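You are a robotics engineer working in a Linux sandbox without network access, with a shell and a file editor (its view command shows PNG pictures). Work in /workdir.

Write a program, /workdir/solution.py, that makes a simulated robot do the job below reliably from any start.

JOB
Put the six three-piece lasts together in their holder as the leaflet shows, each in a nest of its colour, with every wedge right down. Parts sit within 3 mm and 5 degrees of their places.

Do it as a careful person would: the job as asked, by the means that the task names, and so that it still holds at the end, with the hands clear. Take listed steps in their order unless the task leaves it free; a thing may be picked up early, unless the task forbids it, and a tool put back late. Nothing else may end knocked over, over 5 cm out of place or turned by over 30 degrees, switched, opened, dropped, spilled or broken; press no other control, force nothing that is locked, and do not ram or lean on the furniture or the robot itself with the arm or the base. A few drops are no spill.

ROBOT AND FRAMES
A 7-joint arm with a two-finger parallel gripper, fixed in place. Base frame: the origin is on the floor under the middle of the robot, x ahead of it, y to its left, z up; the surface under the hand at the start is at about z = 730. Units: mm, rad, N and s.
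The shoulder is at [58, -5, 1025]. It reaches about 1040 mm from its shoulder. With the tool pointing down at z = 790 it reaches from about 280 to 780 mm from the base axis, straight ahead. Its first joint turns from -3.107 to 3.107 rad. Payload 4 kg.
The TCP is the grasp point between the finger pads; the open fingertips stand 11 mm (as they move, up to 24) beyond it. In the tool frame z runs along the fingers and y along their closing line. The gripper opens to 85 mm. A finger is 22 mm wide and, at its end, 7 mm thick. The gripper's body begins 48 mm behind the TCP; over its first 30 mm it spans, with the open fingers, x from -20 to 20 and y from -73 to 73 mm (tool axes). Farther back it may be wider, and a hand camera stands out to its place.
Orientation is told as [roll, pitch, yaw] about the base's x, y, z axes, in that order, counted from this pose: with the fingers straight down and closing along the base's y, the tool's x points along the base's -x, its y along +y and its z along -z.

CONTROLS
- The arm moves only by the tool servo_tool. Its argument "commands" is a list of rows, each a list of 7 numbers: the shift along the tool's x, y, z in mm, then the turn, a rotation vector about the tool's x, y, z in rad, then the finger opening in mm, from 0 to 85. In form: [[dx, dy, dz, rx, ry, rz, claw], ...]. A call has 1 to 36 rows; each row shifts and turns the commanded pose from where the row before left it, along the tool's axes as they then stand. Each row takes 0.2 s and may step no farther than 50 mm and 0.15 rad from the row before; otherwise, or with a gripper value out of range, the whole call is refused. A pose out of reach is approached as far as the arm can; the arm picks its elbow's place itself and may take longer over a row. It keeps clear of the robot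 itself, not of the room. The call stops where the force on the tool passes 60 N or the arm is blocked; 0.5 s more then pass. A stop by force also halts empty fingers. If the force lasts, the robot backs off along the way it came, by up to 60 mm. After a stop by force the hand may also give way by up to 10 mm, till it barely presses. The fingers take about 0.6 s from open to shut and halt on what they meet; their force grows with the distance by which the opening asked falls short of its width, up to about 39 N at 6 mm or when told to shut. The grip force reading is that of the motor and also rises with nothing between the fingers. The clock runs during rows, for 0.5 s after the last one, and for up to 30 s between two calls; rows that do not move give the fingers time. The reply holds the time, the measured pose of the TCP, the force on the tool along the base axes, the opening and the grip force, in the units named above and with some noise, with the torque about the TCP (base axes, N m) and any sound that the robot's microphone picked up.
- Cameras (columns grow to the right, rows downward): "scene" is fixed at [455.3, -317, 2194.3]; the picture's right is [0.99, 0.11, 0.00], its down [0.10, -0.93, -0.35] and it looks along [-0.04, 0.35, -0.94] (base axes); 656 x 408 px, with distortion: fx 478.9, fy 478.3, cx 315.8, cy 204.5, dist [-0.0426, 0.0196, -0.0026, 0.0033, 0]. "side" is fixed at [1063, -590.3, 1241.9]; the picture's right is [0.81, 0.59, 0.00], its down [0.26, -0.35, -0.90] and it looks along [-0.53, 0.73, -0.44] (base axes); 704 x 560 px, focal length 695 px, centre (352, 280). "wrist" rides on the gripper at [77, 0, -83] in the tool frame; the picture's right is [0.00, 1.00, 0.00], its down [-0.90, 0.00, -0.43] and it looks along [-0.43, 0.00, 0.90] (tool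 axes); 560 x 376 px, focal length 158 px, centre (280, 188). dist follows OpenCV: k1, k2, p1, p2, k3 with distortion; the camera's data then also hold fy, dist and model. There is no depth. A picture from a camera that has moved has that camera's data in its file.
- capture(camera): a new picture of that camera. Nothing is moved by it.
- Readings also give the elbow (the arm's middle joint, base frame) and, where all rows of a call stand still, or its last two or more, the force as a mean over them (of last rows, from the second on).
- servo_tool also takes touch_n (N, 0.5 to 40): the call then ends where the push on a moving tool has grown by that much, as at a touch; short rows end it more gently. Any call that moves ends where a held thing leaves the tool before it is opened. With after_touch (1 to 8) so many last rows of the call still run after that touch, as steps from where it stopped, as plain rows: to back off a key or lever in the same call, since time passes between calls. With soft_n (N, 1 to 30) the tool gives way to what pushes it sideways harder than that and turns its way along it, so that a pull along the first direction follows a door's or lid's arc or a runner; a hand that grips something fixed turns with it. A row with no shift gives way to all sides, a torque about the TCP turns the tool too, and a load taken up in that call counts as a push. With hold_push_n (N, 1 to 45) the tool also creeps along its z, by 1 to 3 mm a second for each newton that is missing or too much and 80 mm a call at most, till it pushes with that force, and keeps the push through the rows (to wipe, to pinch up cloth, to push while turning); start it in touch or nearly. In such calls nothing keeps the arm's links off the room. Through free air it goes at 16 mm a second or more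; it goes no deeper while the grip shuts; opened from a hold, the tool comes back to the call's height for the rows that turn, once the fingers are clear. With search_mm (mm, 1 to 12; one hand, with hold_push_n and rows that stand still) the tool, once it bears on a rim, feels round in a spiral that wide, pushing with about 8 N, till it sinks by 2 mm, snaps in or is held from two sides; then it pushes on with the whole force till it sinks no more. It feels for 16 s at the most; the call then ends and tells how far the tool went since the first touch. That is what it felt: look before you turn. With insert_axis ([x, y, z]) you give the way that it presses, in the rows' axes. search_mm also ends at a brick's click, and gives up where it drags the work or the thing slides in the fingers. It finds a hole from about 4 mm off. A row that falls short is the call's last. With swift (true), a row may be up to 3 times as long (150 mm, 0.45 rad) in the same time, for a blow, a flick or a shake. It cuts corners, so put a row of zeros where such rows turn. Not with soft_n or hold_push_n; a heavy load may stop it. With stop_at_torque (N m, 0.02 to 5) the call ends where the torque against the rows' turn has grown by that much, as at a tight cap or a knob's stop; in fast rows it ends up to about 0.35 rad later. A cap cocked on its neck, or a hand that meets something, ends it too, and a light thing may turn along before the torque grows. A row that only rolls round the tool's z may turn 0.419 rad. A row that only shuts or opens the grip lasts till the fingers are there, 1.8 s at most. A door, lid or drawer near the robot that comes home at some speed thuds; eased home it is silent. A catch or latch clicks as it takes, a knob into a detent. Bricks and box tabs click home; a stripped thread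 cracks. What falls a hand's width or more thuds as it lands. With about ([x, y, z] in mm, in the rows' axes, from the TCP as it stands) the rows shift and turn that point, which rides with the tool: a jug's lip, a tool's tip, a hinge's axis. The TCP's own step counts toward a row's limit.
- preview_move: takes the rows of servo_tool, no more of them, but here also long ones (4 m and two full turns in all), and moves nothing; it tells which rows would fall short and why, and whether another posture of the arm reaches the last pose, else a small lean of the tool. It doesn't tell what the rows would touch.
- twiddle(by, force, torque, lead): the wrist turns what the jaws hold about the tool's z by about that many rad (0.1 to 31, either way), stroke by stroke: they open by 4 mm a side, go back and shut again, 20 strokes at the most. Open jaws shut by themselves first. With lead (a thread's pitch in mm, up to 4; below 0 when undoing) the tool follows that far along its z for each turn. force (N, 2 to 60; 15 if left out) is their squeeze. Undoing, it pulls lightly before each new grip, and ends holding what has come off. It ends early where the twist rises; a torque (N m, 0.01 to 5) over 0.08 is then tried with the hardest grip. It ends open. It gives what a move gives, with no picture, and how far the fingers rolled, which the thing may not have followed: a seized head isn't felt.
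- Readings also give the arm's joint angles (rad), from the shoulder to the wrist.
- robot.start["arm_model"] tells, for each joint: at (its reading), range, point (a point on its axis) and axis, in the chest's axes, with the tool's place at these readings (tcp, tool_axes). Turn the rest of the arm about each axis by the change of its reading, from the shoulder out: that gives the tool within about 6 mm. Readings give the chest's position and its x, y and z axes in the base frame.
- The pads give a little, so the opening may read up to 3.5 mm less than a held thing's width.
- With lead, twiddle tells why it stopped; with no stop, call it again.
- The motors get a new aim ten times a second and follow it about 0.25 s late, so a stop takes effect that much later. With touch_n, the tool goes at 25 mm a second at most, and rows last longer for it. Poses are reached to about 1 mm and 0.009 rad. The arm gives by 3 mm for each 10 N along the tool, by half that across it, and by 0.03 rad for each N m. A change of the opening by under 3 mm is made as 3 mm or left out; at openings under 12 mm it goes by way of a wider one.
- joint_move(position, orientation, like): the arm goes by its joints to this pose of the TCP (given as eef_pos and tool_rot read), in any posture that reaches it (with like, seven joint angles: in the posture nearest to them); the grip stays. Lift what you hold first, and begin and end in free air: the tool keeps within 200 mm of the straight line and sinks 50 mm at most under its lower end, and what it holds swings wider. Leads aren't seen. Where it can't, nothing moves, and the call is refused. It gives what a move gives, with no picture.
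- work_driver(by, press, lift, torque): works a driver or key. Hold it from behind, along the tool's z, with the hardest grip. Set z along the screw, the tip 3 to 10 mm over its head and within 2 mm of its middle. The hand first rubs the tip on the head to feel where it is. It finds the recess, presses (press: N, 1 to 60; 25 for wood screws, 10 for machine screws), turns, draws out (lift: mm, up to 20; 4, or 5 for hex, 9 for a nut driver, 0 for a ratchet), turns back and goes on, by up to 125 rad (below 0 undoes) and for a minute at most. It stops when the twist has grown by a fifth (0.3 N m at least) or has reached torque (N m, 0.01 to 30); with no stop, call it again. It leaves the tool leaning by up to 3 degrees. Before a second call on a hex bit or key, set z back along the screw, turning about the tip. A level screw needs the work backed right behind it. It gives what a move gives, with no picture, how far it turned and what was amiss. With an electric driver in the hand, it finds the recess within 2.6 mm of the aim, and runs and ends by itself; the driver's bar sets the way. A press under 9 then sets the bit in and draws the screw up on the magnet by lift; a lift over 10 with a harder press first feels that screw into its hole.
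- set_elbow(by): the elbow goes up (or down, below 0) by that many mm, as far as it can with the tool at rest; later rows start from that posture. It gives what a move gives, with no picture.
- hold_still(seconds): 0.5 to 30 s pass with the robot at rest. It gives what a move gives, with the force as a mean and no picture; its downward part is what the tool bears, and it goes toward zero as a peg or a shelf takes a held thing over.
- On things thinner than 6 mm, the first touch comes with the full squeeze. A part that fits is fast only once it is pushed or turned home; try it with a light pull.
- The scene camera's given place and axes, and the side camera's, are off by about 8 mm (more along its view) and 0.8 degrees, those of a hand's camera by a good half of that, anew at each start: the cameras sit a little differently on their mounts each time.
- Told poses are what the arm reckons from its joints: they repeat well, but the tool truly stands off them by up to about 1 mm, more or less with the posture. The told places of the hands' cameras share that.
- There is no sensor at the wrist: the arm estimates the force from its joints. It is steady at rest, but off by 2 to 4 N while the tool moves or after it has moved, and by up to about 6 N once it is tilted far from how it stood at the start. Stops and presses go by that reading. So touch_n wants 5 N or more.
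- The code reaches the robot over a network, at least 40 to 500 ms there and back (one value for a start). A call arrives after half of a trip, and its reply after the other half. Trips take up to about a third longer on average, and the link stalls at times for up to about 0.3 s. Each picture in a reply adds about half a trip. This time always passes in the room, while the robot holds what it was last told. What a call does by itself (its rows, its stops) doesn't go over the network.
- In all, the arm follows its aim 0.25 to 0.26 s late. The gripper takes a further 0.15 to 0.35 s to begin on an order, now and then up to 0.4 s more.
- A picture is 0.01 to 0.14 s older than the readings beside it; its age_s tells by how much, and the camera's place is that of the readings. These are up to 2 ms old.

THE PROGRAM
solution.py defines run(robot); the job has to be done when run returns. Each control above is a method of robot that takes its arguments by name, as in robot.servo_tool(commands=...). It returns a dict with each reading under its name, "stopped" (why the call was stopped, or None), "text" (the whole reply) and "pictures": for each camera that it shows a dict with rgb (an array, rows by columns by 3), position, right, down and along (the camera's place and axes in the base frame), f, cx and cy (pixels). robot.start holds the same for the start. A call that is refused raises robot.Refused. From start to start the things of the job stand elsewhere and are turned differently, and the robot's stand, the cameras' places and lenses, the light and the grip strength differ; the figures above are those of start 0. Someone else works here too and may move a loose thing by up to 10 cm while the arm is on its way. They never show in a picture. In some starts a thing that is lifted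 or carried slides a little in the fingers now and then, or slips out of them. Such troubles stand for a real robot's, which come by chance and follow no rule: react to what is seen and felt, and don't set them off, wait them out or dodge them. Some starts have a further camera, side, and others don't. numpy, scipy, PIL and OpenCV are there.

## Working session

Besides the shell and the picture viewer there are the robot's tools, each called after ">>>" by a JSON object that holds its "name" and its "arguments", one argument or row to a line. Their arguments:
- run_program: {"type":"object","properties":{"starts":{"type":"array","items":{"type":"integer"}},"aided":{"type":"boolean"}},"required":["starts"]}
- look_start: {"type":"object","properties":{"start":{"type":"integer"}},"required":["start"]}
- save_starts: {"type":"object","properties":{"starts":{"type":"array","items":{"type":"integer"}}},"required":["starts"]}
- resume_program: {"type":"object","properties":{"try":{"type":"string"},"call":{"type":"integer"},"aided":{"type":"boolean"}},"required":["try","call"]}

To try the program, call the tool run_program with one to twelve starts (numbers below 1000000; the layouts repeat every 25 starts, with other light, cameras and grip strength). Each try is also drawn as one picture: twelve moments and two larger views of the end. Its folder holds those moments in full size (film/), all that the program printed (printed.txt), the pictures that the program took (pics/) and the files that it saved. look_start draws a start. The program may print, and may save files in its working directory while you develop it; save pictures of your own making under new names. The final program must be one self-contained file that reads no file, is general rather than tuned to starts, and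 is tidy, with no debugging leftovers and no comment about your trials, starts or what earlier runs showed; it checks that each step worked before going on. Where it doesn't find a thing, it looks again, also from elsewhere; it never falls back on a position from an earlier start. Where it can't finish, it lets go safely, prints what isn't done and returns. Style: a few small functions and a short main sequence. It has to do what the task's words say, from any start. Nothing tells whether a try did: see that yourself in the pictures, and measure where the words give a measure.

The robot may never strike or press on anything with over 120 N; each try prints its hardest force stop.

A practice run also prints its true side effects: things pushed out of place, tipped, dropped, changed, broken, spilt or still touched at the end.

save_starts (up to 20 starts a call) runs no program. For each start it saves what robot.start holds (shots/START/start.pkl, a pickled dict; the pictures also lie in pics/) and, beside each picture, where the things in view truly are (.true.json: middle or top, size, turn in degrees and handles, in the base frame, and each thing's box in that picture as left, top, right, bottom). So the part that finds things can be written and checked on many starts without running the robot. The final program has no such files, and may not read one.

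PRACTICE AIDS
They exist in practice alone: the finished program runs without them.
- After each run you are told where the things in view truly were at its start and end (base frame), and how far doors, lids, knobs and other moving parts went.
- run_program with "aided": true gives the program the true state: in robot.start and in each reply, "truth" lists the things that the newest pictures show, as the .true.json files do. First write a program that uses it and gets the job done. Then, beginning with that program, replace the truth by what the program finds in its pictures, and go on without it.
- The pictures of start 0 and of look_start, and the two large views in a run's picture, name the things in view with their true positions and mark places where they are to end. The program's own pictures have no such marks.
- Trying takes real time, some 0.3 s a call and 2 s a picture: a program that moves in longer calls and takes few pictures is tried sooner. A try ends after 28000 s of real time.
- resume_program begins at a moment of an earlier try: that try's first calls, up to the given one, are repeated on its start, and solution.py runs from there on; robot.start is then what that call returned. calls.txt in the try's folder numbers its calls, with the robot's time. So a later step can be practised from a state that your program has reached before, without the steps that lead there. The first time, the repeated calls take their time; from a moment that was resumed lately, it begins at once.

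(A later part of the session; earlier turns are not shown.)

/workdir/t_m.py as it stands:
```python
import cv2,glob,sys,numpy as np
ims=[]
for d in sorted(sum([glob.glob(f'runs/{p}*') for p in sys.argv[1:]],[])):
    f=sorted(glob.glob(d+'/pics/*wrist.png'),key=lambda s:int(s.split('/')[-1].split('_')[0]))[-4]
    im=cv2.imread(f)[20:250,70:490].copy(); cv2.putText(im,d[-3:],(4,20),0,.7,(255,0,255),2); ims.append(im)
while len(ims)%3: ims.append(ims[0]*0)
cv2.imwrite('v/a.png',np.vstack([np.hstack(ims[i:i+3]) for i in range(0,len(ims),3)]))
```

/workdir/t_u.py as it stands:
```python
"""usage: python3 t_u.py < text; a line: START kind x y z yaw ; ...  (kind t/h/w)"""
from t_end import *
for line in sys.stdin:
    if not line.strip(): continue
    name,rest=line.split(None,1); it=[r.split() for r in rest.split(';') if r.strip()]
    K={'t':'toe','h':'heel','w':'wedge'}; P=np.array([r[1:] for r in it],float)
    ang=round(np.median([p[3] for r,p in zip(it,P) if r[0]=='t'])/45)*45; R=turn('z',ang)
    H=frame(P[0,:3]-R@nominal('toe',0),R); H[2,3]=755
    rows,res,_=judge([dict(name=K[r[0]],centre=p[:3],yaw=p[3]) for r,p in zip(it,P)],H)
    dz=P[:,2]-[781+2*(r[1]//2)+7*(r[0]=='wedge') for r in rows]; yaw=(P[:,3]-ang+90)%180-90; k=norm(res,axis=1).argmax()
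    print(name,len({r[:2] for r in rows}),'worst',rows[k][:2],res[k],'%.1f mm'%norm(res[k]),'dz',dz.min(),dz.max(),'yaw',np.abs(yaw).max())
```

```bash
cd /workdir && md5sum solution.py runs/04[78]*/solution.py | cut -c1-8 | sort | uniq -c && cat > u337.txt <<'E'
337 t 492 438 781 -46;h 445 391 781 -45;w 463 410 788 -45;t 549 381 781 -46;h 502 332 781 -45;w 521 351 788 135;t 611 322 783 -44;h 560 270 783 -43;w 639 232 790 137;t 669 264 783 -44;h 619 211 783 -46;w 580 291 790 137;t 730 206 785 -45;h 675 152 785 -47;w 697 173 792 -47;t 787 149 785 -45
338 t 457 473 781 -46;h 409 428 781 -46;w 428 446 788 -46;t 514 416 781 -45;h 468 368 781 -45;w 486 387 788 135;t 576 357 783 -44;h 583 248 783 -45;w 545 327 790 -45;t 633 300 783 -45;h 525 307 783 -45;w 603 269 790 -45;t 694 240 785 -47;h 638 188 785 -46;w 660 210 792 -47;t 752 183 785 -45
339 t 707 112 781 -91;h 640 113 781 -90;w 668 29 788 -90;t 708 30 781 -89;h 641 29 781 -90;w 666 113 788 -90;t 710 -54 783 -90;h 638 -137 783 -89;w 666 -136 790 -89;t 709 -135 783 -89;h 638 -54 783 -89;w 666 -53 790 -90;t 712 -220 785 -90;h 633 -220 785 -90;w 665 -303 792 89;t 711 -302 785 -91
340 t 492 439 781 -47;h 443 391 781 -43;w 462 411 788 -47;t 549 381 781 -45;h 503 332 781 -45;w 522 351 788 135;t 611 322 783 -45;h 618 214 783 -45;w 580 292 790 -45;t 668 265 783 -46;h 561 272 783 -45;w 638 234 790 135;t 730 206 785 -46;h 733 92 785 -46;w 755 114 792 -45;t 787 147 785 -45
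341 t 528 402 781 -45;h 480 355 781 -46;w 499 374 788 -46;t 585 345 781 -46;h 536 296 781 -44;w 556 316 788 -46;t 647 286 783 -44;h 596 235 783 -45;w 674 198 790 135;t 704 229 783 -45;h 654 178 783 -46;w 616 256 790 135;t 765 171 785 -46;h 769 56 785 -45;w 732 139 792 -44;t 822 112 785 -44
342 t 457 403 781 -46;h 409 354 781 -44;w 487 316 788 -45;t 515 345 781 -45;h 468 297 781 -45;w 428 374 788 136;t 576 286 783 -44;h 584 178 783 -45;w 545 256 790 136;t 634 229 783 -45;h 525 236 783 -44;w 604 198 790 -45;t 695 171 785 -45;h 698 57 785 -44;w 660 138 792 -45;t 751 114 785 -45
343 t 527 544 781 -46;h 538 439 781 -45;w 498 516 788 -45;t 585 486 781 -44;h 479 497 781 -45;w 557 458 788 135;t 647 428 783 -44;h 652 319 783 -44;w 672 340 790 -45;t 703 371 783 -45;h 595 378 783 -46;w 615 398 790 -46;t 765 311 785 -45;h 770 198 785 -46;w 792 220 792 -45;t 823 253 785 -45
344 t 527 403 781 -47;h 478 355 781 -47;w 558 316 788 -45;t 585 345 781 -45;h 539 297 781 -44;w 497 374 788 136;t 646 287 783 -45;h 595 236 783 -44;w 615 257 790 -45;t 704 229 783 -45;h 653 177 783 -45;w 674 198 790 134;t 765 170 785 -45;h 768 57 785 -44;w 789 79 792 -45;t 821 113 785 -44
345 t 421 437 781 -45;h 373 391 781 -45;w 392 409 788 -45;t 479 380 781 -45;h 431 331 781 -45;w 451 351 788 -45;t 540 322 783 -45;h 489 271 783 -44;w 568 232 790 -45;t 598 264 783 -45;h 548 212 783 -45;w 509 292 790 -44;t 659 205 785 -45;h 604 151 785 -44;w 685 115 792 -45;t 717 147 785 -45
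346 t 457 544 781 -45;h 409 497 781 -45;w 486 456 788 -44;t 514 486 781 -44;h 468 436 781 -44;w 428 515 788 135;t 576 428 783 -44;h 581 318 783 -45;w 545 397 790 -45;t 633 371 783 -46;h 525 377 783 -45;w 601 339 790 -45;t 694 312 785 -45;h 698 199 785 -46;w 720 220 792 -46;t 752 254 785 -45
347 t 457 544 781 -45;h 469 438 781 -44;w 428 516 788 135;t 515 486 781 -44;h 409 497 781 -45;w 487 457 788 -44;t 576 428 783 -44;h 524 377 783 -45;w 544 397 790 -45;t 633 371 783 -44;h 583 319 783 -44;w 603 340 790 -44;t 695 311 785 -45;h 640 256 785 -43;w 720 220 792 -45;t 752 255 785 -44
348 t 457 473 781 -45;h 468 368 781 -45;w 487 386 788 -45;t 515 416 781 -44;h 410 426 781 -45;w 429 445 788 135;t 576 357 783 -44;h 583 248 783 -45;w 603 269 790 -45;t 633 300 783 -45;h 525 307 783 -44;w 545 327 790 -44;t 695 241 785 -46;h 640 187 785 -45;w 661 209 792 -45;t 752 183 785 -44
349 t 457 473 781 -45;h 409 427 781 -45;w 487 386 788 -45;t 515 416 781 -44;h 468 368 781 -45;w 428 445 788 -45;t 576 357 783 -45;h 584 248 783 -45;w 604 268 790 -45;t 634 300 783 -44;h 524 305 783 -44;w 544 326 790 -45;t 694 241 785 -45;h 698 128 785 -44;w 661 209 792 135;t 751 183 785 -45
E
python3 t_u.py < u337.txt; python3 t_m.py 047 048; cat runs/04[78]*/printed.txt | sed 's/.*planned: //' | sort | uniq -c; grep -nE "open\(|pickle|truth|imwrite|\.save\(|NOTE|TODO|sys\.path" solution.py; grep -E "^(import|from) " solution.py; wc -l solution.py
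```

```text
     14 5bc2ebf1
337 16 worst ('toe', 5) [-1.6   1.41] 2.1 mm dz 0.0 0.0 yaw 2.0
338 16 worst ('wedge', 4) [-1.83  0.63] 1.9 mm dz 0.0 0.0 yaw 2.0
339 16 worst ('toe', 4) [-0.47  1.55] 1.6 mm dz 0.0 0.0 yaw 1.0
340 16 worst ('toe', 3) [-1.5   1.29] 2.0 mm dz 0.0 0.0 yaw 2.0
341 16 worst ('heel', 1) [-0.87 -2.05] 2.2 mm dz 0.0 0.0 yaw 1.0
342 16 worst ('toe', 5) [-2.31  1.2 ] 2.6 mm dz 0.0 0.0 yaw 1.0
343 16 worst ('wedge', 3) [-2.12 -0.08] 2.1 mm dz 0.0 0.0 yaw 1.0
344 16 worst ('toe', 5) [-2.1  -0.01] 2.1 mm dz 0.0 0.0 yaw 2.0
345 16 worst ('heel', 1) [ 0.14 -1.55] 1.6 mm dz 0.0 0.0 yaw 1.0
346 16 worst ('heel', 1) [ 2.05 -1.14] 2.3 mm dz 0.0 0.0 yaw 1.0
347 16 worst ('toe', 5) [-1.3   1.61] 2.1 mm dz 0.0 0.0 yaw 2.0
348 16 worst ('wedge', 0) [1.26 1.39] 1.9 mm dz 0.0 0.0 yaw 1.0
349 16 worst ('toe', 3) [-0.29  1.99] 2.0 mm dz 0.0 0.0 yaw 1.0
     13 All six lasts are in their nests.
      2 it has turned too far in the fingers.
      2 it is not seen where it was set down.
      1 it slipped.
      1 the grip missed.
from collections import Counter
from contextlib import suppress
from dataclasses import dataclass, replace
from functools import cache, cached_property, partial
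from itertools import islice, product, takewhile
from operator import attrgetter
import cv2
import numpy as np
from numpy.linalg import inv, norm
from scipy import ndimage
from scipy.interpolate import CubicSpline
from scipy.spatial import ConvexHull, cKDTree
from scipy.spatial.transform import Rotation
1570 solution.py
```

View /workdir/v/a.png

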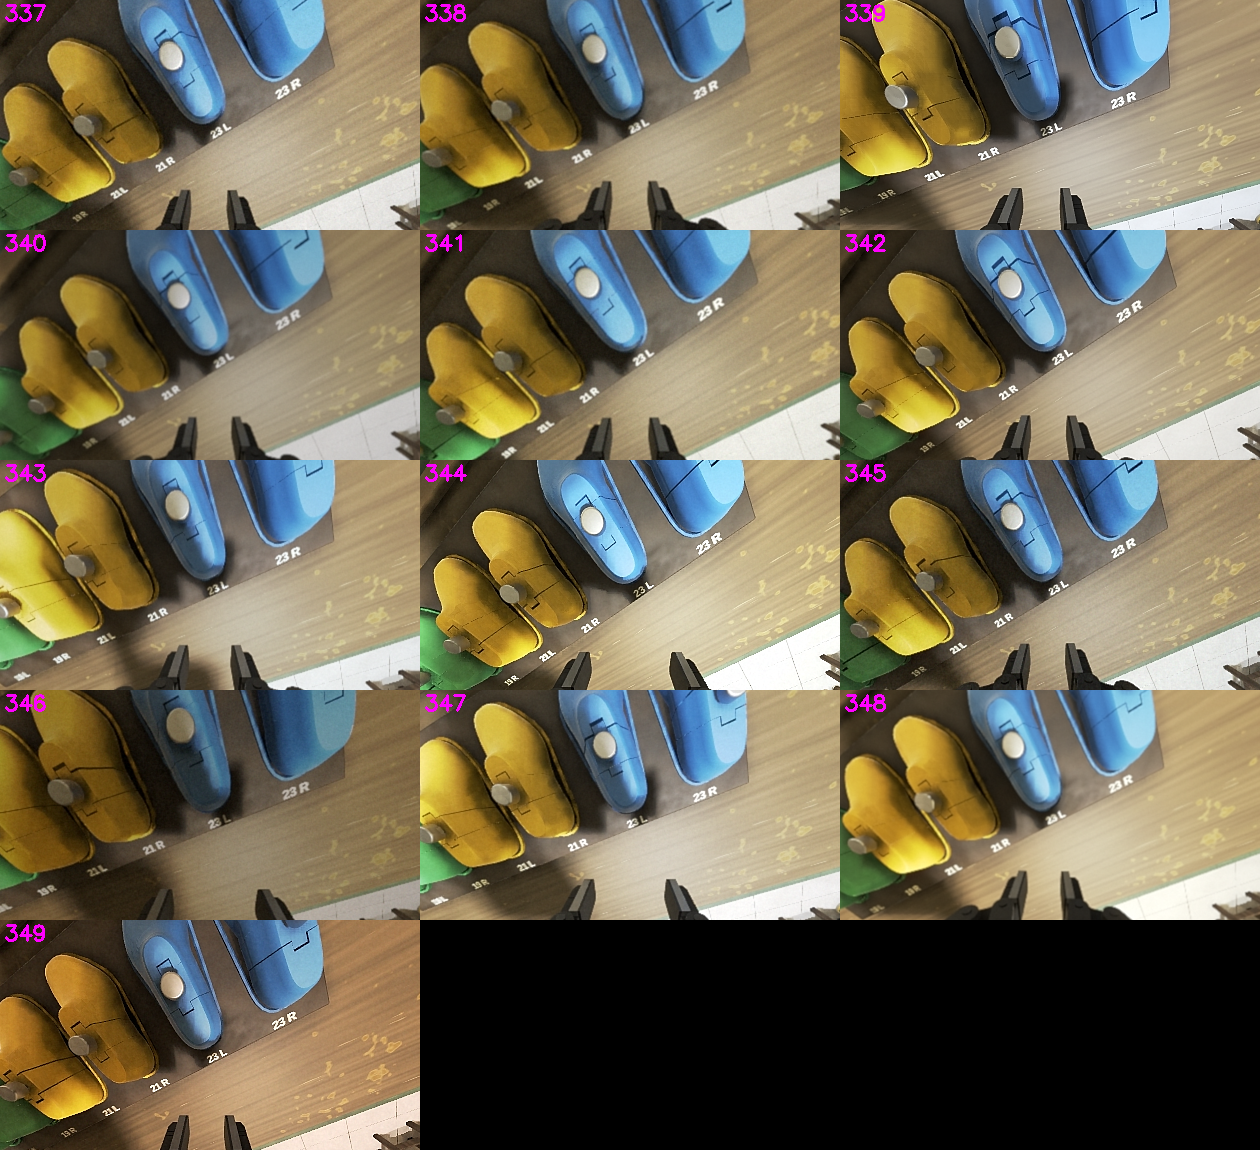

